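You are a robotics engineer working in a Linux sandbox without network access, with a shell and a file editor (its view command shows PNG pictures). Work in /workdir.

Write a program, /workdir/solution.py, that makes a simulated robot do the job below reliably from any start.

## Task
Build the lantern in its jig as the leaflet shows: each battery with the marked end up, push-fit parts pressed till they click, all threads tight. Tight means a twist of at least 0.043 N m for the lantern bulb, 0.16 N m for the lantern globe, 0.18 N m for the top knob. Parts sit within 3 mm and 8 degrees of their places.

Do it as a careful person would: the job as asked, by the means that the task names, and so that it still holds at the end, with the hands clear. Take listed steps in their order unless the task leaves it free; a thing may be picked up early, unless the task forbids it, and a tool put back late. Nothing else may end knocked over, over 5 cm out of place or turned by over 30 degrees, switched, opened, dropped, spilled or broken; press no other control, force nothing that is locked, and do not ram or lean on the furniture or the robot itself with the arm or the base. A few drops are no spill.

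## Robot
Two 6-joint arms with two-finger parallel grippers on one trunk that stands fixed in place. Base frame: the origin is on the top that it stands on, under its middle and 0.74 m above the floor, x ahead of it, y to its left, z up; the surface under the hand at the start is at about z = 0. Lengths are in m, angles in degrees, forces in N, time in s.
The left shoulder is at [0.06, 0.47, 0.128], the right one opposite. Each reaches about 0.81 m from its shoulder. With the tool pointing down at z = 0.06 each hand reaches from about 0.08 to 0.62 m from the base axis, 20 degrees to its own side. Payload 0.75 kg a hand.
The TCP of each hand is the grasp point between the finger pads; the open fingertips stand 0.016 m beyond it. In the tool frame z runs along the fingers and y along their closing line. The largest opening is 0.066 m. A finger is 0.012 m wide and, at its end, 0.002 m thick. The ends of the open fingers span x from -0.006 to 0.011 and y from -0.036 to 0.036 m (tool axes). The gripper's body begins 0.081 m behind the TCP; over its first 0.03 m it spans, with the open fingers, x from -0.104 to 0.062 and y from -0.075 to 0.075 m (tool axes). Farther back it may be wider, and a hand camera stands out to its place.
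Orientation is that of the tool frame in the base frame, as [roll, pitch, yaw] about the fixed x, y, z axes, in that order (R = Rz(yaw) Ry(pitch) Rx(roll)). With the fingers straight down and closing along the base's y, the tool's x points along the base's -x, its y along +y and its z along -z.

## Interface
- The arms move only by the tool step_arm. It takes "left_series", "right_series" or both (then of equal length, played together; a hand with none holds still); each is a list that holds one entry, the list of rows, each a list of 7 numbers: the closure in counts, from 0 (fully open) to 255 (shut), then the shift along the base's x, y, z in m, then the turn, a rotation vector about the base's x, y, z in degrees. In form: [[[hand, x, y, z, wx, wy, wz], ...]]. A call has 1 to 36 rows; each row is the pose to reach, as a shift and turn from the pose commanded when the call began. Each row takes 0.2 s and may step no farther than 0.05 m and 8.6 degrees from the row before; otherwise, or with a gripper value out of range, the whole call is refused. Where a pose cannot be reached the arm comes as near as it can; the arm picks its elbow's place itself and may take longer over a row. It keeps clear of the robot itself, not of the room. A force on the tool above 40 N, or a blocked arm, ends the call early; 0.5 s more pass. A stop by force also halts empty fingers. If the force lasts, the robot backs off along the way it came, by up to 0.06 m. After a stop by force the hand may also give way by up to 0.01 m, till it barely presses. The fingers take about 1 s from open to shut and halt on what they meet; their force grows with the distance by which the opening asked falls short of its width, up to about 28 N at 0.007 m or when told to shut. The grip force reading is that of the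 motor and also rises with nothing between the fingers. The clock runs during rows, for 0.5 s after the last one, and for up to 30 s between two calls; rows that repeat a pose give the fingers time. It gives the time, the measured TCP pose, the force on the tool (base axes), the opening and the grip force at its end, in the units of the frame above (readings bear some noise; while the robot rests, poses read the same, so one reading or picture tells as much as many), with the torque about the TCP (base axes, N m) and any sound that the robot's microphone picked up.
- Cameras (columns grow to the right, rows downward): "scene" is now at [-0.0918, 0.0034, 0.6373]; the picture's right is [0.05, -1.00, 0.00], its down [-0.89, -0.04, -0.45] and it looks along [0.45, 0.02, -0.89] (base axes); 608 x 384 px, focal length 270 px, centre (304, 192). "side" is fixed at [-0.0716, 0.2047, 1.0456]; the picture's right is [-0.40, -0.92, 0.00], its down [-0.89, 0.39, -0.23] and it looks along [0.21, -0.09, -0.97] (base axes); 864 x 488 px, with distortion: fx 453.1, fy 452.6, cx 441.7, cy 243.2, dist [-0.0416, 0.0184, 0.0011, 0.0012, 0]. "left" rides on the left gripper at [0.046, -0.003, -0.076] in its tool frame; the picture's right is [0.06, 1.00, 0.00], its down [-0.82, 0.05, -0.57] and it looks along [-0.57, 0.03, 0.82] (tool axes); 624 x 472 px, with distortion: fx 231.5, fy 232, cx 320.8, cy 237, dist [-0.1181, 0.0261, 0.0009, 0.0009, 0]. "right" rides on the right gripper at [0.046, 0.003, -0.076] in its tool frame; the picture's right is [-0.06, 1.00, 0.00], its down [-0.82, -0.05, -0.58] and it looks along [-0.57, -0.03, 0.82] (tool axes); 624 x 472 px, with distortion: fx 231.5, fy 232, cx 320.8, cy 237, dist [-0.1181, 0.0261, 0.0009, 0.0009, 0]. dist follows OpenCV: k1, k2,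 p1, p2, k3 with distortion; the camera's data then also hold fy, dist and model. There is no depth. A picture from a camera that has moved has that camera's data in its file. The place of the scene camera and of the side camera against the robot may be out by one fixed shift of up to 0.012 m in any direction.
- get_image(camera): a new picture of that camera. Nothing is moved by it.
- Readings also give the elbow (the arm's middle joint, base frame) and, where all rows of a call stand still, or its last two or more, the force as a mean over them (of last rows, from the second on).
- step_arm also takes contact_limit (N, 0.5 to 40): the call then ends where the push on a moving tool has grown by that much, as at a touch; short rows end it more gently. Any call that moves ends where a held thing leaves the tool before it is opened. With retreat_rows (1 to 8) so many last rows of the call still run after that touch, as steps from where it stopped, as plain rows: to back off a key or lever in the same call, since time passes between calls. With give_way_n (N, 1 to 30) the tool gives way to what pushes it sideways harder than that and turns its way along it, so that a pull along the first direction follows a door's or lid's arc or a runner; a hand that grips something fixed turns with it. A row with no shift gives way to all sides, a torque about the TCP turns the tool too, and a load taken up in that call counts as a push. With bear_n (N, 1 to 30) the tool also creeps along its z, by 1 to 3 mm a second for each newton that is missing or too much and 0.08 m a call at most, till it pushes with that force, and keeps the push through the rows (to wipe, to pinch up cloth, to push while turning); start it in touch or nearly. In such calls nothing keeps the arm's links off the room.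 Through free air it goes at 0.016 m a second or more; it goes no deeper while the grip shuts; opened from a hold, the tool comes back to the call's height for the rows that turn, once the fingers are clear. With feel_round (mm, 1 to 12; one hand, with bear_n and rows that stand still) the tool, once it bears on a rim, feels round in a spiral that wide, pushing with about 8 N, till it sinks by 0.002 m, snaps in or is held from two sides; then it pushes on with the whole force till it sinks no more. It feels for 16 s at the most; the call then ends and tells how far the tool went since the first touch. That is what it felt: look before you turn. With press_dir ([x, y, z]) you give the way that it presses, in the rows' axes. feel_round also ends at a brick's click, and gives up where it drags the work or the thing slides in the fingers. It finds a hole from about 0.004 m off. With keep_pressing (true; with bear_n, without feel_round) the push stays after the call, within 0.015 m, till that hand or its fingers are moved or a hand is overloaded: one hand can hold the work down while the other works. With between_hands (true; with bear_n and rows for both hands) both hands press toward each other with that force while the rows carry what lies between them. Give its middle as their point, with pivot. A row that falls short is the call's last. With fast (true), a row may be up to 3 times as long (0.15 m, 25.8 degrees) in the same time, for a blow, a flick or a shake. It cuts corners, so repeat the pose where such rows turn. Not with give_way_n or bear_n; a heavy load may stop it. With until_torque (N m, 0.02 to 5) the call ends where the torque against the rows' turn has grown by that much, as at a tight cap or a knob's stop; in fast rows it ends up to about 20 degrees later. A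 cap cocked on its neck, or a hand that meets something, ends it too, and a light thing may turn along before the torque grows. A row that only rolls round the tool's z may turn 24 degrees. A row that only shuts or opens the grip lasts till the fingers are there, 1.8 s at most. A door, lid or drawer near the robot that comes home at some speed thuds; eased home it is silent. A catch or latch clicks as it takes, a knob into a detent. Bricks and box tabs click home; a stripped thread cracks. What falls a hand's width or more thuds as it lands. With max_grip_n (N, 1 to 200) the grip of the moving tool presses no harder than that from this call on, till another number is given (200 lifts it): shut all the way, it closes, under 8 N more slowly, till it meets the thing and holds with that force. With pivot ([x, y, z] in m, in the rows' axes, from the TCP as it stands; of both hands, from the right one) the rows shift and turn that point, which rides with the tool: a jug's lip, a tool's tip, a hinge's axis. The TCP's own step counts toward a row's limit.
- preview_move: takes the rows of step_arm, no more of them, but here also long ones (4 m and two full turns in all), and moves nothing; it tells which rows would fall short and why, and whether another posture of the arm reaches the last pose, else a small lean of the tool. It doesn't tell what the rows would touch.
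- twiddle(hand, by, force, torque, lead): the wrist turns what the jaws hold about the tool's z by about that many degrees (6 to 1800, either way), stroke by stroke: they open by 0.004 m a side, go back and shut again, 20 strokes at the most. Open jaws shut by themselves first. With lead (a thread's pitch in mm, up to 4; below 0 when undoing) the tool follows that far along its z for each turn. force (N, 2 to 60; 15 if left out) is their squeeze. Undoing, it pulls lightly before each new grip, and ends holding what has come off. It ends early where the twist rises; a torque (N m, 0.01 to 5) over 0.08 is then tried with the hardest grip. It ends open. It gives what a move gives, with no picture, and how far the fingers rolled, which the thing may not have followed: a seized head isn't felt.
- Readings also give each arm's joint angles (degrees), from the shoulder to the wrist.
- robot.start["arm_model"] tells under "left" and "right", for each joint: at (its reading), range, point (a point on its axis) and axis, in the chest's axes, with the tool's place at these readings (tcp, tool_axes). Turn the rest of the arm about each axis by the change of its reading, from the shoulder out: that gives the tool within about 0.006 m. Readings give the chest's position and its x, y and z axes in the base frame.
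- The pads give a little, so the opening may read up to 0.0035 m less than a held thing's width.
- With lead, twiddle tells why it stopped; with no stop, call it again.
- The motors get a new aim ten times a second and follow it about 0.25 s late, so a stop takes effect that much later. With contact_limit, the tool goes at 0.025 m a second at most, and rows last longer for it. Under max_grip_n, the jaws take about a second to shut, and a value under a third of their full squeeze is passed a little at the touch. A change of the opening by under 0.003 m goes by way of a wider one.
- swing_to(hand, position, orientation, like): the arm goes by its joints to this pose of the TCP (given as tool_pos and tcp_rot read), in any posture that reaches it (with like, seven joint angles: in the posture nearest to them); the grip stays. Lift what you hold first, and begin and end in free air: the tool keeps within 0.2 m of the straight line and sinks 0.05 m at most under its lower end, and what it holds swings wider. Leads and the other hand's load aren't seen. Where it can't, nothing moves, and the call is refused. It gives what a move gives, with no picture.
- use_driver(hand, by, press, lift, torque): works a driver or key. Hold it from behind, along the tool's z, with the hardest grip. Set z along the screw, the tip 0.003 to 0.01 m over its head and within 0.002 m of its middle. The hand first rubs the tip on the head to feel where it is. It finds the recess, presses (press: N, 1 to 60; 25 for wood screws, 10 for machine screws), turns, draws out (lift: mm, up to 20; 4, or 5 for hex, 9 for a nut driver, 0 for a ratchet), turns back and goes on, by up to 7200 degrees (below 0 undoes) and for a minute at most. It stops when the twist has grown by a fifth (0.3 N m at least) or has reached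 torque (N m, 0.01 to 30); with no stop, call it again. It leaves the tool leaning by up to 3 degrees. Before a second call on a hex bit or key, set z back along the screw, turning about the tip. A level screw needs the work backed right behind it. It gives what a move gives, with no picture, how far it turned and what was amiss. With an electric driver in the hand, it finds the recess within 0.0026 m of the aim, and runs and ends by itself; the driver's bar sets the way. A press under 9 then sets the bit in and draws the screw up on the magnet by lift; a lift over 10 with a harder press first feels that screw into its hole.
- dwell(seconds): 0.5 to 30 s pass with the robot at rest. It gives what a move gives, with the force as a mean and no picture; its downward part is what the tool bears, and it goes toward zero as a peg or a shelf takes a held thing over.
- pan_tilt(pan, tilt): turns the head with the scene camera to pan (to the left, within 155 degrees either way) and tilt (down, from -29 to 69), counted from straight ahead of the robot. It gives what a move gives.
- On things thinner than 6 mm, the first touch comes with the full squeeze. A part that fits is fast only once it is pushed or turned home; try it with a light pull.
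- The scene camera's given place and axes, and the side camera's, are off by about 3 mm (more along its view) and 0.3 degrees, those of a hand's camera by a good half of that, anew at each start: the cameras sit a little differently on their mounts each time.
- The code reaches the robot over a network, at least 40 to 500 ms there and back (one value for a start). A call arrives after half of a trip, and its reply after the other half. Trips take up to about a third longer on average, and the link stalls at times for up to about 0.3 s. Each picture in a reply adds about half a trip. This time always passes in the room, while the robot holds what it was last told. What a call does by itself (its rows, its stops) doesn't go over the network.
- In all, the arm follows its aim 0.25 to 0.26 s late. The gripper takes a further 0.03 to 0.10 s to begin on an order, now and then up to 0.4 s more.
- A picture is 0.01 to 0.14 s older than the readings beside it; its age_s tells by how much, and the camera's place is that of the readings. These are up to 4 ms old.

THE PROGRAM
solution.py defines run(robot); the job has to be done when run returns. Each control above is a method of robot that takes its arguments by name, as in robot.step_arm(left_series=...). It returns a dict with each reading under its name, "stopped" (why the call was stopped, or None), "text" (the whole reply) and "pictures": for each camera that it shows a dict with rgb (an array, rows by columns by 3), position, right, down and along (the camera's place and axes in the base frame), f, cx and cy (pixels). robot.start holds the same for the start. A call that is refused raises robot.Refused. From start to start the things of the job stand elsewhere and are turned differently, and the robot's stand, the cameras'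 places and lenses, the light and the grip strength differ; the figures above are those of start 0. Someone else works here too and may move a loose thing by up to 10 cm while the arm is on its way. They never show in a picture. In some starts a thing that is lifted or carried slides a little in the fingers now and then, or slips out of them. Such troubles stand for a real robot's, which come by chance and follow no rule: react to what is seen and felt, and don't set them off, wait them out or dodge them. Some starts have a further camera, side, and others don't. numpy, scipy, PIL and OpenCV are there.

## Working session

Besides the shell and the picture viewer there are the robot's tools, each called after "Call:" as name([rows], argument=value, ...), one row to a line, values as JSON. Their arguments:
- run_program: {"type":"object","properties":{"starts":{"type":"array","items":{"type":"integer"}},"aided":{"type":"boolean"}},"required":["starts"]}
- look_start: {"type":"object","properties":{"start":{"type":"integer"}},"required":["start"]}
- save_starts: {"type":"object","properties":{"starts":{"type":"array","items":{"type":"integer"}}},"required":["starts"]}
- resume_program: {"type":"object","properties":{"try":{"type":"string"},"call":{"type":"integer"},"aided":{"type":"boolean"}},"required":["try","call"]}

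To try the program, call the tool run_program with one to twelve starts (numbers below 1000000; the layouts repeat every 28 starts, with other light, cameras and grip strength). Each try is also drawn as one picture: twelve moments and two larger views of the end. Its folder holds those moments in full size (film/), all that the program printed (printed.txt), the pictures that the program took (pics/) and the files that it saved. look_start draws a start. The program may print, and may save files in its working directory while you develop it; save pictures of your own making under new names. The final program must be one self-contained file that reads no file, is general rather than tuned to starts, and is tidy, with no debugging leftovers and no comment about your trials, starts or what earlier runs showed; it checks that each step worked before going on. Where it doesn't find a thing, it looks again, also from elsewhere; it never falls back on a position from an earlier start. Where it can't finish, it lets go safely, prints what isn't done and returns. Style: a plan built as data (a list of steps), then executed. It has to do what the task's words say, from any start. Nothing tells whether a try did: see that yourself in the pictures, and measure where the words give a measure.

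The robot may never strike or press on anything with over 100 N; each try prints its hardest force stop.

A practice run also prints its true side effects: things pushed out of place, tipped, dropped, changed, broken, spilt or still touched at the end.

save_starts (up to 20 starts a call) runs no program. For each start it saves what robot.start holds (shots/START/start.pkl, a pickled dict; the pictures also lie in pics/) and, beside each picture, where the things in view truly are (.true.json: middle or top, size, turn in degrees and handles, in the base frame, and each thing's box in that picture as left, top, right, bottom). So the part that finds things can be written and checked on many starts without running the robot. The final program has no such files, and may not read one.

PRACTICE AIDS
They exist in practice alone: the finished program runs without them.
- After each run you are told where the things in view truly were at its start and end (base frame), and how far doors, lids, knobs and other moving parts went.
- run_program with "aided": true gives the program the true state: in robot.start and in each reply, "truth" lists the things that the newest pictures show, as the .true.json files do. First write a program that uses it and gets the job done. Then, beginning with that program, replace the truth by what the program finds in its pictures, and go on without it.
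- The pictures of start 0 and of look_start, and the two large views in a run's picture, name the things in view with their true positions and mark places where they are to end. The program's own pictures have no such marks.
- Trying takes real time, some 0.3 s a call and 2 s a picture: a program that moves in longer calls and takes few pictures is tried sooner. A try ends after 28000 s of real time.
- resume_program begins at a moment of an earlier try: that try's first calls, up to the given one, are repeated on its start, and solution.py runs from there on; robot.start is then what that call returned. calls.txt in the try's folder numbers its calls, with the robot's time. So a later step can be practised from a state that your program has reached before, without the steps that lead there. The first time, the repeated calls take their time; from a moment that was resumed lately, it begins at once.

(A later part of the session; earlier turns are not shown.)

```bash
cd /workdir; cat > kin0.py <<'E'
import numpy as np
from scipy.spatial.transform import Rotation as Ro
IDX=[0,1,3,4,5,6]
class Kin:
    def __init__(s,start,h):
        m=start['arm_model'][h]
        C=np.array(start['chest axes']).T; c=np.array(start['chest position'])
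        s.q0=np.radians(np.array(m['at'])[IDX]); s.pt=np.array(m['point'])[IDX]@C.T+c; s.ax=np.array(m['axis'])[IDX]@C.T
        s.ax/=np.linalg.norm(s.ax,axis=1)[:,None]
        s.p0=C@np.array(m['tcp'])+c; s.R0=Ro.from_matrix(C@np.array(m['tool_axes']).T).as_matrix()
    def fk(s,q):
        R=np.eye(3); t=np.zeros(3); A=[];P=[]
        for i in range(6):
            a=R@s.ax[i]; p=R@s.pt[i]+t; A.append(a);P.append(p)
            r=Ro.from_rotvec(a*(q[i]-s.q0[i])).as_matrix()
            R=r@R; t=r@(t-p)+p
        p=R@s.p0+t; A=np.array(A);P=np.array(P)
        J=np.vstack([np.cross(A,p-P).T,A.T])
        return p,R@s.R0,J
    def ik(s,p,R,q):
        q=q.copy()
        for _ in range(20):
            a,b,J=s.fk(q); e=np.r_[p-a,Ro.from_matrix(R@b.T).as_rotvec()]
            q+=np.linalg.solve(J.T@J+1e-8*np.eye(6),J.T@e)
            if abs(e).max()<1e-7: break
        return q
E
python3 -c "
from kin0 import *
import pickle
np.set_printoptions(precision=2,suppress=True,linewidth=200)
for run in ['006_start0','006_start28']:
  L,M,st=pickle.load(open(f'runs/{run}/log.pkl','rb'))
  k=Kin(st,'left'); prev=None
  print(run)
  for i,(h,p,R,r,dt,n) in enumerate(M[:-1]):
    if h!='left': continue
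    q=np.radians(np.array(r['left_joint angles'])[IDX]); pm=np.array(r['left_tool_pos']); Rm=Ro.from_euler('xyz',r['left_tcp_rot'],degrees=True).as_matrix()
    a,b,J=k.fk(q); qm=k.ik(pm,Rm,q); qc=k.ik(p,R,q)
    if prev is not None and (run=='006_start0' and (i<12 or 24<i<74) or run=='006_start28' and 56<i<74): print(i,n,'%.1f'%dt,'fk',(a-pm)*1e3,'cmd',(p-[.29,.12,.15])*1e3,'err',(pm-p)*1e3,'dq',np.degrees(qc-prev),'lag',np.degrees(qc-qm),'F',r['left_ft_force'])
    prev=qc
" | sed 's/  */ /g'
```

```text
006_start0
2 4 0.7 fk [-0.67 -0.19 0.06] cmd [ 0. 0. -40.] err [ 0.5 -0.4 4.9] dq [ 0. 3.04 13.17 0. -16.21 -0.01] lag [-0.12 0.68 -0.01 0.32 0.14 -0.02] F [1.6, -0.1, 2.6]
3 7 1.1 fk [-0.54 -0.44 0.51] cmd [ 0. 0. -40.] err [-0.9 0.2 1. ] dq [ 0.01 0. -0.01 -0.03 0.02 -44.98] lag [ 0.11 0.49 -0.52 -0.43 0.52 -0.16] F [1.9, -1.6, 2.4]
4 7 1.0 fk [ 0.29 -0.16 -0.01] cmd [ 0. 0. -40.] err [-2.2 2.1 0.8] dq [ 0.01 -0.01 0.01 -0.04 -0.01 -44.98] lag [ 0.37 0.48 -0.54 -1.02 -0.1 0.49] F [-2.4, 3.9, -0.1]
5 7 1.0 fk [-0.49 -0.31 0.09] cmd [ 0. 0. -40.] err [-1.6 3.6 -0.2] dq [ 0. -0.02 0.02 -0.02 -0.04 -44.99] lag [ 0.45 -0.05 0.02 -0.78 -1.15 0.49] F [-1.7, 2.8, 0.2]
6 7 1.0 fk [-0.2 -0.41 0.35] cmd [ 0. 0. -40.] err [-1.8 3.3 -0.1] dq [ -0.01 -0.01 0.02 0.01 -0.04 -45.01] lag [ 0.2 -0.52 0.72 -0.34 -2.09 -0.28] F [-3.5, 5.4, -1.4]
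7 13 1.5 fk [-0.11 -0.1 0.52] cmd [ 0. 0. -40.] err [-0.7 1.1 -3.3] dq [ 0. 0.03 -0.04 0.01 0.08 90. ] lag [ 0.46 -0.52 0.1 -1.01 -0.47 1.27] F [3.4, -4.7, 1.5]
8 13 1.9 fk [-0.26 0.16 -0.08] cmd [ 0. 0. -40.] err [-0.6 1.5 -6.2] dq [-0.02 0.01 -0.01 0.07 -0.01 89.96] lag [-0.14 -0.46 -0.58 0.41 0.45 0.03] F [3.1, -3.6, 0.5]
9 7 1.0 fk [-0.06 -0.11 0.08] cmd [ 0. 0. -40.] err [-1.9 3.8 -5.8] dq [-0.01 -0.01 0.02 0.01 -0.04 44.99] lag [-0.38 -0.49 -0.47 0.97 -0.47 -0.6 ] F [-2.0, 4.2, -2.7]
10 7 1.1 fk [-0.31 -0.29 0.08] cmd [ 0. 0. -40.] err [-2.3 3.6 -2.8] dq [ 0. -0.02 0.02 -0.02 -0.04 45.01] lag [-0.42 -0.46 0.1 0.92 -1.33 -0.2 ] F [-3.4, 5.2, -2.7]
11 13 1.6 fk [-0.6 -0.45 0.34] cmd [ 0. 0. 50.] err [ -0.8 0.4 -14.3] dq [ 0. -3.01 -13.21 0.01 16.29 -89.99] lag [-0.27 -1.37 -0.82 0.44 0.22 -0.58] F [0.0, -0.7, -2.9]
25 6 0.9 fk [ 0.03 -0.11 -0.1 ] cmd [0. 0. 0.] err [-2. 4.5 -1.2] dq [ 6.19 38.93 -32.42 0.01 -6.51 10.19] lag [ 0.35 0.87 -1.46 -0.51 0.6 0.66] F [-3.6, 5.6, -2.6]
26 1 0.5 fk [-0.17 0.19 -0.11] cmd [1. 0. 0.] err [-2.2 3.3 -1.1] dq [-0.11 0.1 -0.15 -0. 0.04 -0.11] lag [ 0.24 0.71 -1.22 -0.51 0.51 0.54] F [-3.9, 5.6, -2.8]
27 1 0.9 fk [-0.09 0.02 0.5 ] cmd [2. 0. 0.] err [-2.7 2.6 -0.9] dq [-0.11 0.1 -0.15 -0. 0.04 -0.11] lag [ 0.13 0.66 -1.11 -0.51 0.45 0.43] F [-5.4, 6.8, -2.0]
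28 1 0.4 fk [-0.49 -0.28 0.59] cmd [3. 0. 0.] err [-2.7 2. -0.9] dq [-0.11 0.1 -0.15 -0. 0.04 -0.11] lag [ 0.08 0.56 -0.98 -0.51 0.42 0.28] F [-4.2, 6.0, -2.6]
29 1 0.5 fk [-0.35 -0.01 -0.24] cmd [4. 0. 0.] err [-2.6 2.5 -0.8] dq [-0.11 0.11 -0.15 -0. 0.05 -0.11] lag [ 0.13 0.63 -1.06 -0.51 0.43 0.33] F [-5.4, 6.5, -2.5]
30 1 0.4 fk [-0.11 -0.18 0.24] cmd [6. 0. 0.] err [-2.7 2.1 -0.9] dq [-0.23 0.21 -0.3 -0. 0.09 -0.23] lag [ 0.09 0.58 -1.01 -0.51 0.42 0.29] F [-5.1, 5.9, -3.2]
31 1 0.5 fk [-0.45 -0.55 0.75] cmd [8. 0. 0.] err [-3.5 2.5 -0.9] dq [-0.22 0.21 -0.31 -0. 0.09 -0.22] lag [ 0.04 0.73 -1.22 -0.51 0.49 0.23] F [-4.7, 6.5, -2.7]
32 1 0.4 fk [-0.1 0.12 0.04] cmd [12. 0. 0.] err [-3.3 1.7 -1. ] dq [-0.44 0.43 -0.62 -0. 0.19 -0.44] lag [-0. 0.58 -1.03 -0.51 0.44 0.2 ] F [-5.4, 6.3, -1.7]
33 1 0.6 fk [-0.27 -0.25 0.04] cmd [16. 0. 0.] err [-3.2 1.6 -1.1] dq [-0.44 0.44 -0.63 -0. 0.2 -0.44] lag [ 0.01 0.55 -1.02 -0.51 0.45 0.2 ] F [-4.2, 6.8, -1.9]
34 1 0.9 fk [-0.47 -0.15 -0.06] cmd [14. 0. 0.] err [-1. 1.5 -1. ] dq [ 0.22 -0.22 0.32 0. -0.1 0.22] lag [ 0.24 0.3 -0.63 -0.51 0.32 0.44] F [-1.8, 2.6, 0.0]
35 1 0.4 fk [-0.48 -0.17 0.04] cmd [12. 0. 0.] err [ 0.4 1.1 -1.1] dq [ 0.22 -0.22 0.31 0. -0.1 0.22] lag [ 0.36 0.08 -0.33 -0.51 0.24 0.66] F [2.4, -2.0, 2.3]
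36 1 0.4 fk [-0.2 -0.32 0.24] cmd [10. 0. 0.] err [ 0.9 0.4 -1.3] dq [ 0.22 -0.22 0.31 0. -0.1 0.22] lag [ 0.36 -0.15 -0.03 -0.51 0.08 0.66] F [2.2, -3.2, 2.6]
37 1 0.4 fk [ 0.11 -0.05 0.4 ] cmd [8. 0. 0.] err [ 0.6 0.4 -3. ] dq [ 0.22 -0.21 0.31 0. -0.09 0.22] lag [ 0.33 -0.38 -0.04 -0.5 0.01 0.62] F [3.8, -5.2, 1.6]
38 1 0.4 fk [-0.27 -0.24 0.14] cmd [4. 0. 0.] err [ 1.4 0.6 -5.8] dq [ 0.45 -0.42 0.61 0. -0.18 0.45] lag [ 0.44 -0.74 -0.08 -0.5 0.11 0.73] F [3.5, -4.6, 1.7]
39 1 0.4 fk [-0.97 -0.07 0.23] cmd [0. 0. 0.] err [ 1.7 0.4 -8.2] dq [ 0.45 -0.42 0.6 0. -0.18 0.45] lag [ 0.46 -1.16 0.05 -0.51 0.01 0.76] F [4.7, -6.5, 1.9]
40 1 0.4 fk [-0.43 0.01 0.55] cmd [-4. 0. 0.] err [ 1.2 -0.3 -9.6] dq [ 0.46 -0.41 0.58 0. -0.17 0.46] lag [ 0.31 -1.4 0.12 -0.42 -0.01 0.6 ] F [5.3, -6.4, 0.0]
41 1 0.9 fk [-0.78 -0.3 0.05] cmd [0. 0. 0.] err [-2.7 0.4 -9.6] dq [-0.46 0.41 -0.58 -0. 0.17 -0.46] lag [-0.08 -0.89 -0.61 -0.42 0.21 0.1 ] F [1.0, -1.8, -1.2]
42 1 0.4 fk [-0.96 -0.41 -0.05] cmd [0. 1. 0.] err [-1.3 0.3 -9.5] dq [-0.08 -0.16 0.22 -0. -0.07 -0.08] lag [ 0.07 -1.04 -0.37 -0.42 0.12 0.25] F [2.7, -3.6, 0.1]
43 1 0.4 fk [-0.67 -0.19 0.58] cmd [0. 2. 0.] err [-1. -0.5 -9.4] dq [-0.08 -0.16 0.22 -0. -0.07 -0.08] lag [ 0.04 -1.2 -0.13 -0.42 0.03 0.22] F [2.8, -4.9, -0.3]
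44 1 0.4 fk [-0.82 -0. 0.17] cmd [0. 3. 0.] err [-1.1 -1.3 -9.5] dq [-0.08 -0.16 0.22 -0. -0.07 -0.08] lag [-0.03 -1.32 0.01 -0.42 0. 0.15] F [4.0, -7.6, 1.2]
45 1 0.4 fk [-0.51 -0.2 0.01] cmd [0. 4. 0.] err [-1.4 -0.8 -9.4] dq [-0.08 -0.16 0.22 -0. -0.06 -0.08] lag [-0.03 -1.2 -0.13 -0.41 0.04 0.16] F [4.9, -7.6, 2.2]
46 1 0.4 fk [-0.41 -0.2 0.04] cmd [0. 6. 0.] err [-0.9 -1.1 -9.5] dq [-0.15 -0.31 0.44 -0. -0.13 -0.15] lag [ 0.01 -1.31 -0.01 -0.41 0.02 0.19] F [4.2, -7.9, 1.4]
47 1 0.4 fk [-0.29 -0.48 -0.12] cmd [0. 8. 0.] err [-1.1 -1.4 -9.2] dq [-0.15 -0.31 0.44 -0. -0.13 -0.15] lag [-0.04 -1.32 0.06 -0.41 -0.04 0.14] F [3.8, -7.4, 0.6]
48 1 0.9 fk [-0.24 -0.35 0.46] cmd [ 0. 12. 0.] err [ 0. -1.5 -9. ] dq [-0.31 -0.62 0.86 -0. -0.25 -0.31] lag [ 0.07 -1.45 0.26 -0.4 -0.12 0.25] F [4.8, -7.5, 0.9]
49 1 0.4 fk [-0.48 0.17 0.1 ] cmd [ 0. 16. 0.] err [-0.4 -1.3 -9.2] dq [-0.32 -0.61 0.85 -0. -0.24 -0.32] lag [ 0.09 -1.32 0.03 -0.49 0.08 0.29] F [5.0, -7.2, 1.4]
50 1 0.4 fk [-0.38 -0.03 0.1 ] cmd [ 0. 14. 0.] err [-0.5 0.9 -9.2] dq [ 0.16 0.31 -0.42 0. 0.12 0.16] lag [ 0.25 -0.98 -0.45 -0.49 0.22 0.46] F [1.2, -2.0, -1.9]
51 1 0.4 fk [-0.38 0.07 -0.1 ] cmd [ 0. 12. 0.] err [-0.5 2.8 -9. ] dq [ 0.16 0.31 -0.43 0. 0.12 0.16] lag [ 0.4 -0.67 -0.83 -0.49 0.29 0.61] F [-0.9, 1.5, -3.4]
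52 1 0.5 fk [-0.07 0.21 0.01] cmd [ 0. 10. 0.] err [-0.6 3.1 -7.6] dq [ 0.16 0.31 -0.43 0. 0.12 0.16] lag [ 0.37 -0.36 -0.99 -0.4 0.44 0.65] F [-2.3, 3.4, -3.3]
53 1 0.4 fk [ 0.15 0.05 -0.27] cmd [0. 8. 0.] err [-1.4 3.6 -5.8] dq [ 0.16 0.31 -0.43 0. 0.12 0.16] lag [ 0.31 0.01 -1.15 -0.4 0.44 0.6 ] F [-3.2, 4.7, -4.4]
54 1 0.5 fk [ 0.04 -0.23 -0. ] cmd [0. 4. 0.] err [-1.4 4.2 -2. ] dq [ 0.31 0.62 -0.88 0. 0.25 0.31] lag [ 0.36 0.66 -1.31 -0.41 0.56 0.64] F [-2.6, 6.1, -2.9]
55 1 1.0 fk [-0.12 0.03 0.74] cmd [0. 0. 0.] err [-1.2 4. -0.5] dq [ 0.3 0.63 -0.89 0. 0.26 0.3 ] lag [ 0.36 0.73 -1.14 -0.41 0.41 0.64] F [-3.6, 6.5, -2.3]
56 1 0.5 fk [ 0.02 -0.22 0.26] cmd [ 0. -4. 0.] err [-1.4 4.4 -1. ] dq [ 0.3 0.63 -0.9 0. 0.27 0.3 ] lag [ 0.36 0.74 -1.25 -0.41 0.41 0.64] F [-4.1, 6.1, -3.2]
57 1 0.4 fk [-0.39 -0.32 0.56] cmd [0. 0. 0.] err [-1.6 0.1 -1.3] dq [-0.3 -0.63 0.9 -0. -0.27 -0.3 ] lag [ 0.02 0.07 -0.35 -0.41 0.19 0.3 ] F [2.2, -2.5, 2.7]
58 1 0.4 fk [-0.39 -0.42 0.66] cmd [0. 0. 1.] err [-1.6 0.2 -2.4] dq [-0. -0.04 -0.14 0. 0.18 0. ] lag [ 0.02 0.04 -0.53 -0.41 0.39 0.3 ] F [0.6, -2.1, 1.2]
59 1 0.4 fk [-0.07 -0.14 0.66] cmd [0. 0. 2.] err [-1.7 0.9 -3.4] dq [-0. -0.04 -0.14 0. 0.18 0. ] lag [ 0.07 -0. -0.66 -0.41 0.36 0.34] F [-0.9, 0.6, -1.3]
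60 1 0.4 fk [-0.25 -0.06 0.56] cmd [0. 0. 3.] err [-1.9 1.4 -4.3] dq [-0. -0.04 -0.14 0. 0.18 0. ] lag [ 0.08 -0.07 -0.74 -0.41 0.31 0.36] F [-1.9, 1.3, -2.2]
61 1 0.6 fk [-0.25 -0.17 0.47] cmd [0. 0. 4.] err [-2.1 1.8 -5.2] dq [-0. -0.04 -0.14 0. 0.18 0. ] lag [ 0.09 -0.08 -0.9 -0.41 0.38 0.37] F [-1.8, 2.7, -1.9]
62 1 0.8 fk [-0.17 -0.07 0.39] cmd [0. 0. 6.] err [-2.5 2.2 -6.6] dq [-0. -0.07 -0.29 0. 0.36 0. ] lag [ 0.07 -0.15 -1.07 -0.41 0.43 0.25] F [-2.1, 3.4, -3.4]
63 1 0.5 fk [-0.26 -0.25 0.42] cmd [0. 0. 8.] err [-2.5 2.5 -7.6] dq [-0. -0.07 -0.29 0. 0.36 0. ] lag [ 0.1 -0.2 -1.2 -0.41 0.5 0.37] F [-2.1, 3.9, -3.5]
64 1 0.4 fk [-0.53 -0.25 0.41] cmd [ 0. 0. 12.] err [-2.1 2.3 -8.5] dq [-0. -0.13 -0.6 0. 0.72 0. ] lag [ 0.13 -0.35 -1.15 -0.41 0.51 0.3 ] F [-2.0, 4.4, -3.6]
65 1 0.4 fk [-0.42 -0.42 0.21] cmd [ 0. 0. 16.] err [-2.1 2.3 -9.2] dq [-0. -0.12 -0.61 0. 0.72 0. ] lag [ 0.13 -0.42 -1.19 -0.41 0.51 0.29] F [-2.4, 3.2, -3.7]
66 1 0.4 fk [-0.37 -0.49 0.43] cmd [ 0. 0. 14.] err [-2.1 2.3 -6.9] dq [ 0. 0.06 0.31 -0. -0.36 -0. ] lag [ 0.13 -0.36 -0.84 -0.41 0.1 0.29] F [-0.7, 1.1, -1.2]
67 1 0.4 fk [-0.19 -0.26 0.21] cmd [ 0. 0. 12.] err [-1.7 1.2 -4.7] dq [ 0. 0.06 0.3 -0. -0.36 -0. ] lag [ 0.09 -0.31 -0.48 -0.41 -0.01 0.25] F [0.1, -2.3, 1.8]
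68 1 0.5 fk [-0.57 -0.16 -0.02] cmd [ 0. 0. 10.] err [-0.8 0.3 -3. ] dq [ 0. 0.06 0.3 -0. -0.36 -0. ] lag [ 0.12 -0.23 -0.26 -0.41 0.09 0.29] F [2.0, -4.0, 3.0]
69 1 0.9 fk [-0.43 -0.17 0.16] cmd [0. 0. 8.] err [-0.6 -0.2 -1.7] dq [ 0. 0.06 0.3 -0. -0.36 -0. ] lag [ 0.11 -0.16 -0.11 -0.41 0.07 0.28] F [2.3, -2.9, 2.1]
70 1 0.4 fk [-0.5 -0.56 0.08] cmd [0. 0. 4.] err [-0.4 0. -0.2] dq [ 0. 0.13 0.59 -0. -0.72 -0. ] lag [ 0.15 -0.03 0. -0.41 -0.07 0.32] F [2.4, -4.1, 2.8]
71 1 0.4 fk [-0.27 -0.6 0.34] cmd [0. 0. 0.] err [-0.4 -0.3 2. ] dq [ 0. 0.14 0.57 -0. -0.72 -0. ] lag [ 0.12 0.14 0.2 -0.41 -0.23 0.3 ] F [0.8, -3.1, 2.5]
72 1 0.4 fk [-0.3 0.27 0.03] cmd [ 0. 0. -4.] err [-0.2 -0.1 2.2] dq [ 0. 0.15 0.56 -0. -0.71 -0. ] lag [ 0.16 0.22 0.11 -0.41 -0.13 0.34] F [1.4, -2.4, 3.4]
73 1 0.4 fk [-0.28 -0.06 0.03] cmd [0. 0. 0.] err [-0.8 1.1 -1.8] dq [-0. -0.15 -0.56 0. 0.71 0. ] lag [ 0.18 0.12 -0.53 -0.41 0.31 0.36] F [-2.3, 2.1, -1.8]
006_start28
57 1 0.6 fk [-0.51 0.36 -0.07] cmd [0. 0. 0.] err [-1.9 0.7 -0.3] dq [-0.3 -0.63 0.9 -0. -0.27 -0.3 ] lag [ 0.22 0.04 -0.12 -0.82 -0.32 0.47] F [0.5, -2.3, 2.1]
58 1 0.6 fk [-0.22 -0.13 0.33] cmd [0. 0. 1.] err [-2. 0.9 -1.7] dq [-0. -0.04 -0.14 -0. 0.18 0. ] lag [ 0.22 0.03 -0.37 -0.82 -0.05 0.48] F [-1.5, 0.7, -0.4]
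59 1 0.6 fk [-0.4 0.15 0.23] cmd [0. 0. 2.] err [-2.2 1.2 -2.6] dq [-0. -0.04 -0.14 -0. 0.18 0. ] lag [ 0.22 -0.07 -0.41 -0.82 -0.11 0.47] F [-1.2, 2.3, -2.0]
60 1 0.9 fk [-0.5 -0.06 0.04] cmd [0. 0. 3.] err [-2.3 1.7 -3.4] dq [-0. -0.04 -0.14 -0. 0.18 0. ] lag [ 0.25 -0.07 -0.56 -0.82 -0.06 0.5 ] F [-0.7, 1.0, -1.5]
61 1 0.5 fk [-0.33 -0.35 0.46] cmd [0. 0. 4.] err [-2.6 2.2 -4.3] dq [-0. -0.03 -0.14 -0. 0.18 0. ] lag [ 0.25 -0.13 -0.66 -0.82 -0.11 0.5 ] F [-3.2, 4.4, -3.6]
62 1 0.6 fk [-0.22 -0.27 0.37] cmd [0. 0. 6.] err [-3.1 2.7 -6.2] dq [-0. -0.07 -0.29 -0. 0.36 0. ] lag [ 0.24 -0.13 -1.03 -0.82 0.16 0.48] F [-2.2, 4.2, -2.3]
63 1 0.6 fk [0.11 0.18 0.13] cmd [0. 0. 8.] err [-2.8 2.6 -5.9] dq [-0. -0.07 -0.29 -0. 0.36 0. ] lag [ 0.26 -0.22 -0.84 -0.82 -0.03 0.5 ] F [-3.1, 4.4, -3.7]
64 1 0.5 fk [0.37 0.07 0.71] cmd [ 0. 0. 12.] err [-3. 2.6 -7.9] dq [-0. -0.12 -0.6 -0. 0.72 0. ] lag [ 0.24 -0.39 -0.99 -0.82 0.09 0.47] F [-2.7, 3.0, -3.6]
65 1 0.5 fk [-0.12 0.4 0.12] cmd [ 0. 0. 16.] err [-2.6 2.4 -8.2] dq [-0. -0.12 -0.61 -0. 0.72 0. ] lag [ 0.27 -0.45 -0.96 -0.81 0.11 0.49] F [-2.8, 2.9, -3.0]
66 1 1.0 fk [0.02 0.14 0.23] cmd [ 0. 0. 14.] err [-2.5 2.3 -5.8] dq [ 0. 0.06 0.31 0. -0.36 -0. ] lag [ 0.27 -0.41 -0.55 -0.81 -0.33 0.49] F [1.1, -0.4, 0.2]
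67 1 0.5 fk [-0.2 0.37 0.21] cmd [ 0. 0. 12.] err [-1.7 1.2 -3.8] dq [ 0. 0.06 0.3 0. -0.36 -0. ] lag [ 0.28 -0.41 -0.16 -0.81 -0.42 0.5 ] F [1.7, -2.4, 1.4]
68 1 0.5 fk [0.09 0.3 0.19] cmd [ 0. 0. 10.] err [-1.4 0.4 -1.8] dq [ 0. 0.06 0.3 0. -0.36 -0. ] lag [ 0.25 -0.31 0.08 -0.81 -0.47 0.48] F [2.4, -4.0, 2.8]
69 1 0.5 fk [0.23 0.13 0.24] cmd [0. 0. 8.] err [-1.5 0.5 -1.4] dq [ 0. 0.06 0.3 0. -0.36 -0. ] lag [ 0.25 -0.2 0.01 -0.81 -0.4 0.48] F [2.3, -4.1, 2.7]
70 1 0.5 fk [-0.17 0.1 -0.16] cmd [0. 0. 4.] err [-1.2 0.7 -0.1] dq [ 0. 0.13 0.59 0. -0.72 -0. ] lag [ 0.3 -0.03 0.02 -0.81 -0.39 0.54] F [2.2, -3.7, 2.8]
71 1 0.6 fk [ 0.1 -0.24 0.48] cmd [0. 0. 0.] err [-1.1 0.5 1.2] dq [ 0. 0.14 0.57 0. -0.72 -0. ] lag [ 0.29 0.11 0.08 -0.81 -0.38 0.55] F [1.6, -3.1, 3.1]
72 1 0.9 fk [-0.3 -0.08 -0.04] cmd [ 0. 0. -4.] err [-1.4 1.4 1.1] dq [ 0. 0.15 0.56 0. -0.71 -0. ] lag [ 0.33 0.21 -0.1 -0.82 -0.42 0.49] F [1.5, -2.6, 3.3]
73 1 0.5 fk [-0.27 -0.22 0.27] cmd [0. 0. 0.] err [-2.2 2.7 -3.2] dq [-0. -0.15 -0.56 -0. 0.71 0. ] lag [ 0.34 0.07 -0.74 -0.82 -0.04 0.49] F [-0.4, 1.0, -2.3]
```

```bash
cd /workdir
python3 -c "
import cv2,numpy as np,pickle
L,M,st=pickle.load(open('runs/006_start0/log.pkl','rb'))
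print([(i,l[0]) for i,l in enumerate(L)])
ims=[L[i][3]['pictures'][L[i][1]]['rgb'][::-1,::-1,::-1][190:472,130:490] for i in (1,3,15,27,30,31,33,35,36,37,34,13)]
ims=[cv2.resize(i,None,fx=1.35,fy=1.35,interpolation=cv2.INTER_CUBIC) for i in ims]
cv2.imwrite('v/a.png',np.vstack([np.hstack(ims[:4]),np.hstack(ims[4:8]),np.hstack(ims[8:])]))"
```

```text
[(0, 'base'), (1, 'base'), (2, 'base'), (3, 'base'), (4, 'base'), (5, 'base'), (6, 'base'), (7, 'base'), (8, 'base'), (9, 'base'), (10, 'base'), (11, 'base'), (12, 'base'), (13, 'base'), (14, 'base'), (15, 'base'), (16, 'base'), (17, 'base'), (18, 'base'), (19, 'base'), (20, 'base'), (21, 'base'), (22, 'base'), (23, 'base'), (24, 'base'), (25, 'base'), (26, 'base'), (27, 'cover'), (28, 'cover'), (29, 'cover'), (30, 'cover'), (31, 'hood'), (32, 'hood'), (33, 'hood'), (34, 'disc'), (35, 'disc'), (36, 'globe'), (37, 'globe')]
```

View /workdir/v/a.png

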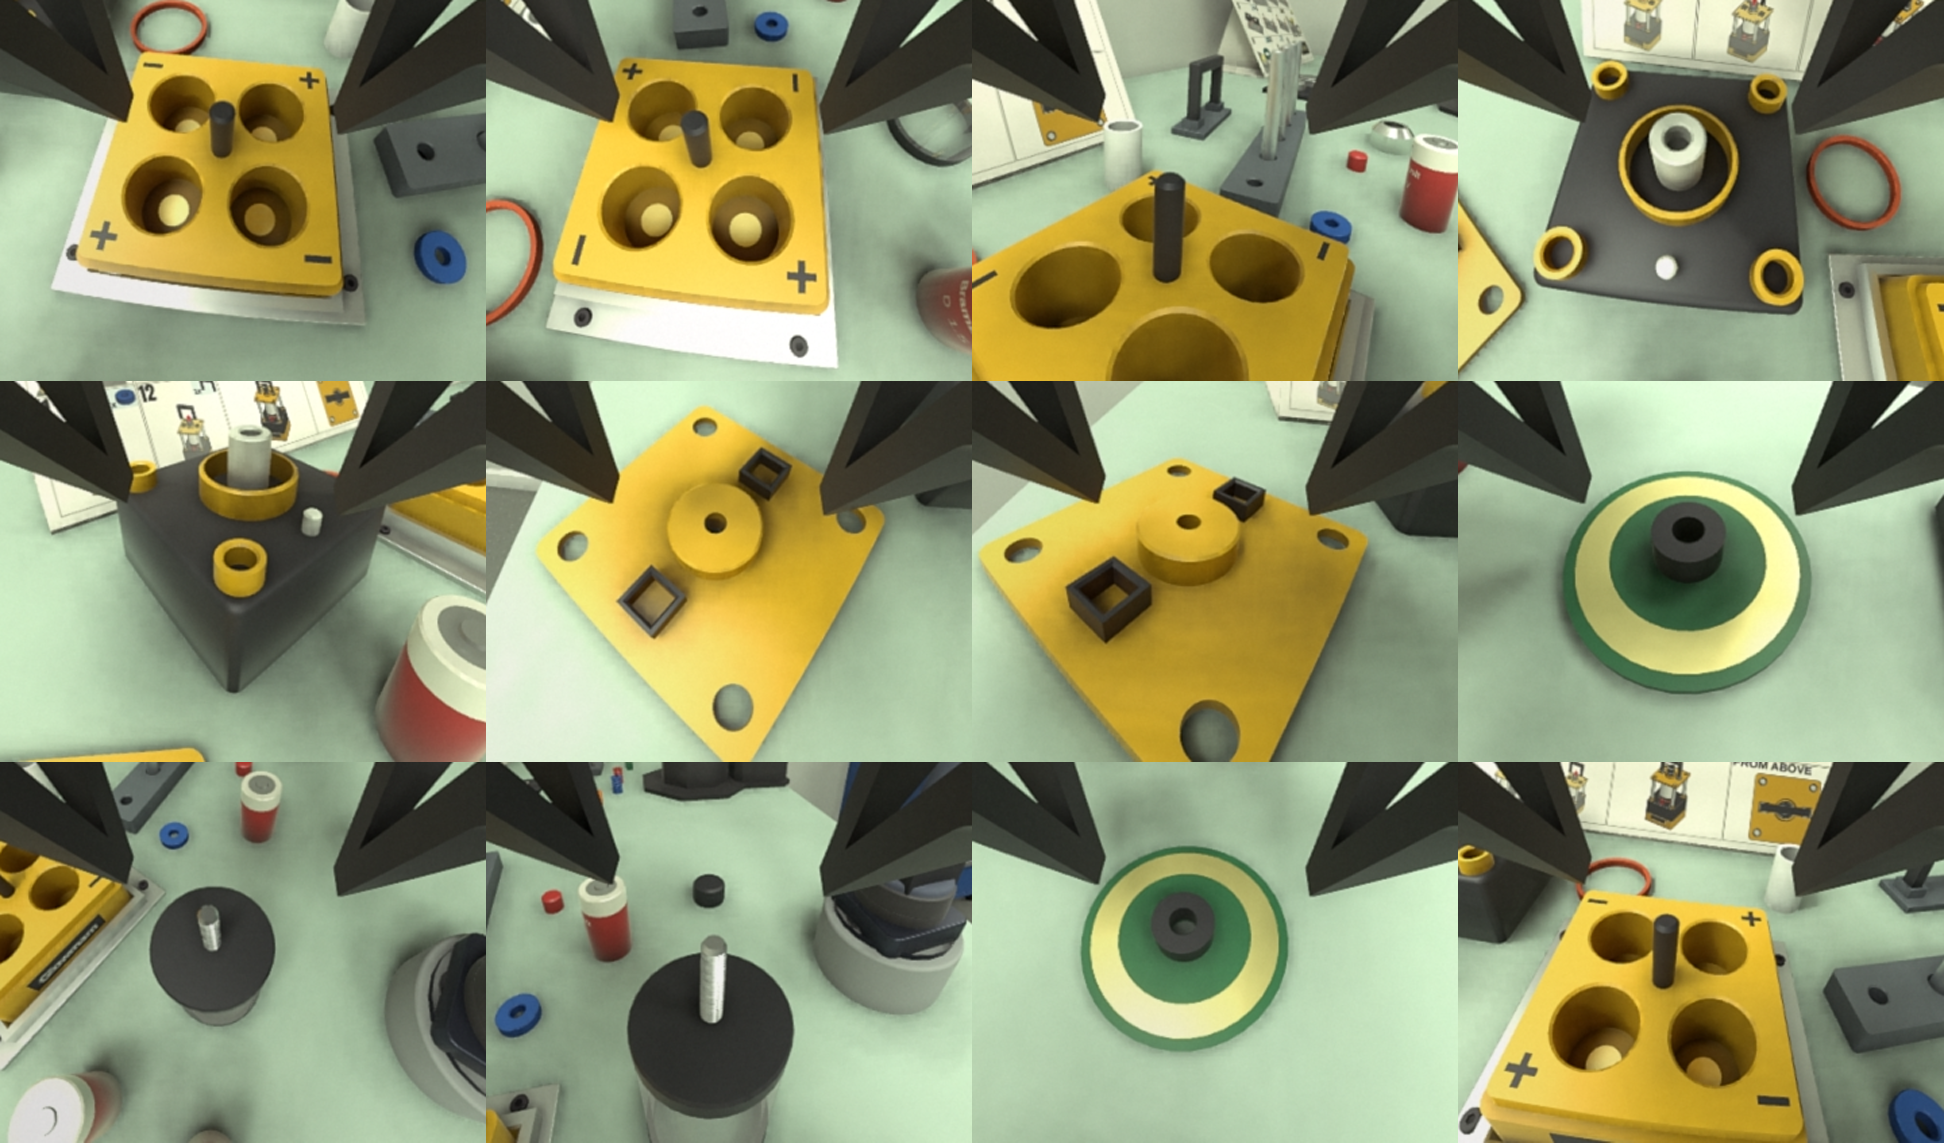

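```bash
mkdir -p /workdir/src; cd /workdir/src; cat > a_geom.py <<'E'
import cv2
import numpy as np
from scipy.spatial.transform import Rotation

MM = 0.001
X, Y, Z = np.eye(3)


# ---------------------------------------------------------------- poses

def unit(v):
    return v / np.maximum(np.linalg.norm(v, axis=-1, keepdims=True), 1e-12)


def turn(rotvec):
    return cv2.Rodrigues(np.asarray(rotvec, float))[0]


def turn_of(rot):
    return Rotation.from_matrix(rot).as_rotvec()


def about(axis, degrees):
    return turn(np.asarray(axis) * np.radians(degrees))


def pose(pos=(0, 0, 0), rot=None):
    out = np.eye(4)
    out[:3, 3] = pos
    if rot is not None:
        out[:3, :3] = rot
    return out


def inverse(t):
    return pose(-t[:3, :3].T @ t[:3, 3], t[:3, :3].T)


def apply(t, points):
    return np.asarray(points) @ t[:3, :3].T + t[:3, 3]


def shifted(t, shift):
    return pose(t[:3, 3] + shift, t[:3, :3])


def nudged(t, step):
    """The pose moved by a shift and a rotation vector given in its own axes."""
    return t @ pose(step[:3], turn(step[3:]))


def gap(start, end):
    """The step with which nudged() takes one pose to another."""
    rel = inverse(start) @ end
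    return np.r_[rel[:3, 3], turn_of(rel[:3, :3])]


def swing(a, b):
    """The least rotation that takes direction a to direction b."""
    axis = np.cross(a, b)
    return turn(unit(axis) * np.arctan2(np.linalg.norm(axis), a @ b))


def angle_between(a, b):
    return np.degrees(np.arccos(np.clip(unit(a) @ unit(b), -1, 1)))


def heading(v):
    return np.degrees(np.arctan2(v[1], v[0]))


def wrap(degrees, period=360):
    return (degrees + period / 2) % period - period / 2


def upright(x, y, yaw=0.0, z=0.0):
    return pose((x, y, z), about(Z, yaw))

E
cat > b_solid.py <<'E'

# ---------------------------------------------------------------- shapes

COLOURS = {
    'table': (165, 205, 170), 'yellow': (225, 175, 35), 'ochre': (170, 125, 20), 'well': (95, 65, 12),
    'black': (58, 58, 56), 'pit': (22, 22, 22), 'white': (228, 230, 215), 'chalk': (170, 175, 160),
    'steel': (170, 175, 168), 'red': (175, 45, 40), 'blue': (40, 90, 170), 'orange': (180, 75, 45),
    'green': (40, 100, 55), 'gold': (225, 220, 130), 'cream': (228, 222, 150), 'slate': (85, 95, 100),
    'finger': (40, 40, 36), 'glass': (140, 165, 145), 'any': (128, 128, 128)}
COLOUR_ID = {name: i for i, name in enumerate(COLOURS)}
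PALETTE = np.array(list(COLOURS.values()), float)


def disc_span(origin, rays, at, radius):
    """Where rays enter and leave an endless upright cylinder."""
    off = origin[:2] - at
    a = np.maximum(rays[:, 0] ** 2 + rays[:, 1] ** 2, 1e-12)
    b = rays[:, :2] @ off / a
    square = b * b - (off @ off - radius * radius) / a
    half = np.sqrt(np.maximum(square, 0))
    return np.where(square > 0, -b - half, np.inf), np.where(square > 0, -b + half, -np.inf)


def slab_span(origin, rays, axis, low, high):
    speed = np.where(np.abs(rays[:, axis]) < 1e-12, 1e-12, rays[:, axis])
    a, b = (low - origin[axis]) / speed, (high - origin[axis]) / speed
    return np.minimum(a, b), np.maximum(a, b)


def box_span(origin, rays, at, half):
    x0, x1 = slab_span(origin, rays, 0, at[0] - half[0], at[0] + half[0])
    y0, y1 = slab_span(origin, rays, 1, at[1] - half[1], at[1] + half[1])
    return np.maximum(x0, y0), np.minimum(x1, y1)


def line(a, b, count):
    steps = (np.arange(count)[:, None] + 0.5) / count
    return a + (b - a) * steps, np.tile(unit(b - a), (count, 1))


class Outline:
    """A circle (size is a radius) or a rectangle (size is two half sides); lengths in mm."""

    def __init__(self, size, at=(0, 0), corner=0.0):
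        self.round = np.ndim(size) == 0
        self.size, self.at, self.corner = np.array(size) * MM, np.array(at) * MM, corner * MM

    def span(self, origin, rays):
        return (disc_span if self.round else box_span)(origin, rays, self.at, self.size)

    def rim(self, z):
        centre = np.r_[self.at, z]
        if self.round:
            count = 20 if self.size < 7.7 * MM else 32 if self.size < 20.5 * MM else 48
            angle = np.arange(count) * 2 * np.pi / count
            ring = np.c_[np.cos(angle), np.sin(angle), 0 * angle]
            return [(centre + self.size * ring, np.cross(Z, ring))]
        sides = []
        for along, across in ((0, 1), (1, 0)):
            run = np.eye(3)[along] * (self.size[along] - self.corner)
            count = 3 if self.size[along] < 12.3 * MM else 12
            for sign in (-1, 1):
                middle = centre + sign * np.eye(3)[across] * self.size[across]
                sides.append(line(middle - run, middle + run, count))
        return sides

    def flanks(self, eye, z0, z1):
        count = 2 if z1 - z0 < 9.3 * MM else 5 if z1 - z0 < 30.7 * MM else 12
        if self.round:
            off = eye[:2] - self.at
            spread = np.arccos(min(self.size / np.linalg.norm(off), 1.0))
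            angles = np.arctan2(off[1], off[0]) + np.array([-spread, spread])
            feet = self.at + self.size * np.c_[np.cos(angles), np.sin(angles)]
        elif self.corner > 1.2 * MM:
            feet = []
        else:
            feet = self.at + self.size * np.array([(1, 1), (1, -1), (-1, 1), (-1, -1)])
        return [line(np.r_[foot, z0], np.r_[foot, z1], count) for foot in feet]


class Prism:
    """An outline drawn out from z0 to z1 (mm), with holes: (outline, z0, z1, colour).

    edges names those worth measuring: top rim, bottom rim, flanks, holes.
    """

    def __init__(self, outline, z0, z1, top, side=None, holes=(), edges='tbfh', trust=1.0):
        self.outline, self.z0, self.z1 = outline, z0 * MM, z1 * MM
        self.top, self.side = COLOUR_ID[top], COLOUR_ID[side or top]
        self.holes = [(o, a * MM, b * MM, COLOUR_ID[c]) for o, a, b, c in holes]
        self.wanted, self.trust = edges, trust

    def cast(self, origin, rays):
        cap, cap_out = slab_span(origin, rays, 2, self.z0, self.z1)
        wall, wall_out = self.outline.span(origin, rays)
        near, far = np.maximum(cap, wall), np.minimum(cap_out, wall_out)
        colour = np.where(cap >= wall, self.top, self.side)
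        for outline, z0, z1, inside in self.holes:
            a0, a1 = slab_span(origin, rays, 2, z0 - 1e-6, z1 + 1e-6)
            b0, b1 = outline.span(origin, rays)
            through = (np.maximum(a0, b0) <= near) & (near < np.minimum(a1, b1))
            near = np.where(through, np.minimum(a1, b1), near)
            colour = np.where(through, inside, colour)
        return np.where((near < far) & (near > 0), near, np.inf), colour

    def edges(self, eye):
        out = []
        if 't' in self.wanted:
            out += self.outline.rim(self.z1)
        if 'b' in self.wanted:
            out += self.outline.rim(self.z0)
        if 'f' in self.wanted:
            out += self.outline.flanks(eye, self.z0, self.z1)
        if 'h' in self.wanted:
            for outline, z0, z1, _ in self.holes:
                out += outline.rim(z1) if z1 >= self.z1 else []
                out += outline.rim(z0) if z0 <= self.z0 else []
        return out


class Body:
    """A list of solids at a pose in the base frame."""

    def __init__(self, solids, where):
        self.solids, self.where = solids, where

    def cast(self, origin, rays):
        origin, rays = apply(inverse(self.where), origin), rays @ self.where[:3, :3]
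        return nearest_hit(self.solids, origin, rays)

    def edges(self, eye):
        """Edge samples in the body's own frame: points, tangents, trust and edge number."""
        eye = apply(inverse(self.where), eye)
        runs = [(p, t, solid.trust) for solid in self.solids for p, t in solid.edges(eye)]
        return (np.vstack([p for p, _, _ in runs]), np.vstack([t for _, t, _ in runs]),
                np.concatenate([np.full(len(p), w) for p, _, w in runs]),
                np.concatenate([np.full(len(p), i) for i, (p, _, _) in enumerate(runs)]))


def nearest_hit(things, origin, rays):
    depth, colour = np.full(len(rays), np.inf), np.full(len(rays), COLOUR_ID['table'])
    for thing in things:
        d, c = thing.cast(origin, rays)
        colour = np.where(d < depth, c, colour)
        depth = np.minimum(d, depth)
    return depth, colour

E
cat > ../geo0.py <<'E'
# dev: first geometry by hand triangulation helpers
import sys,pickle; sys.path.insert(0,'/workdir/src')
exec(open('/workdir/src/a_geom.py').read()); exec(open('/workdir/src/b_solid.py').read())
E
cd ..; python3 -c "
import cv2,numpy as np,pickle
L,M,st=pickle.load(open('runs/006_start0/log.pkl','rb'))
im=L[7][3]['pictures']['left']['rgb'][:,:,::-1].copy()
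im=cv2.resize(im,None,fx=2.5,fy=2.5,interpolation=cv2.INTER_CUBIC)
for u in range(0,624,50): cv2.putText(im,str(u),(int(u*2.5),14),0,0.5,(0,0,255),1); cv2.line(im,(int(u*2.5),0),(int(u*2.5),1180),(0,0,255),1)
for v in range(0,472,50): cv2.putText(im,str(v),(0,int(v*2.5)),0,0.5,(0,0,255),1); cv2.line(im,(0,int(v*2.5)),(1560,int(v*2.5)),(0,0,255),1)
cv2.imwrite('v/a.png',im)"
```

```text
(no output)
```

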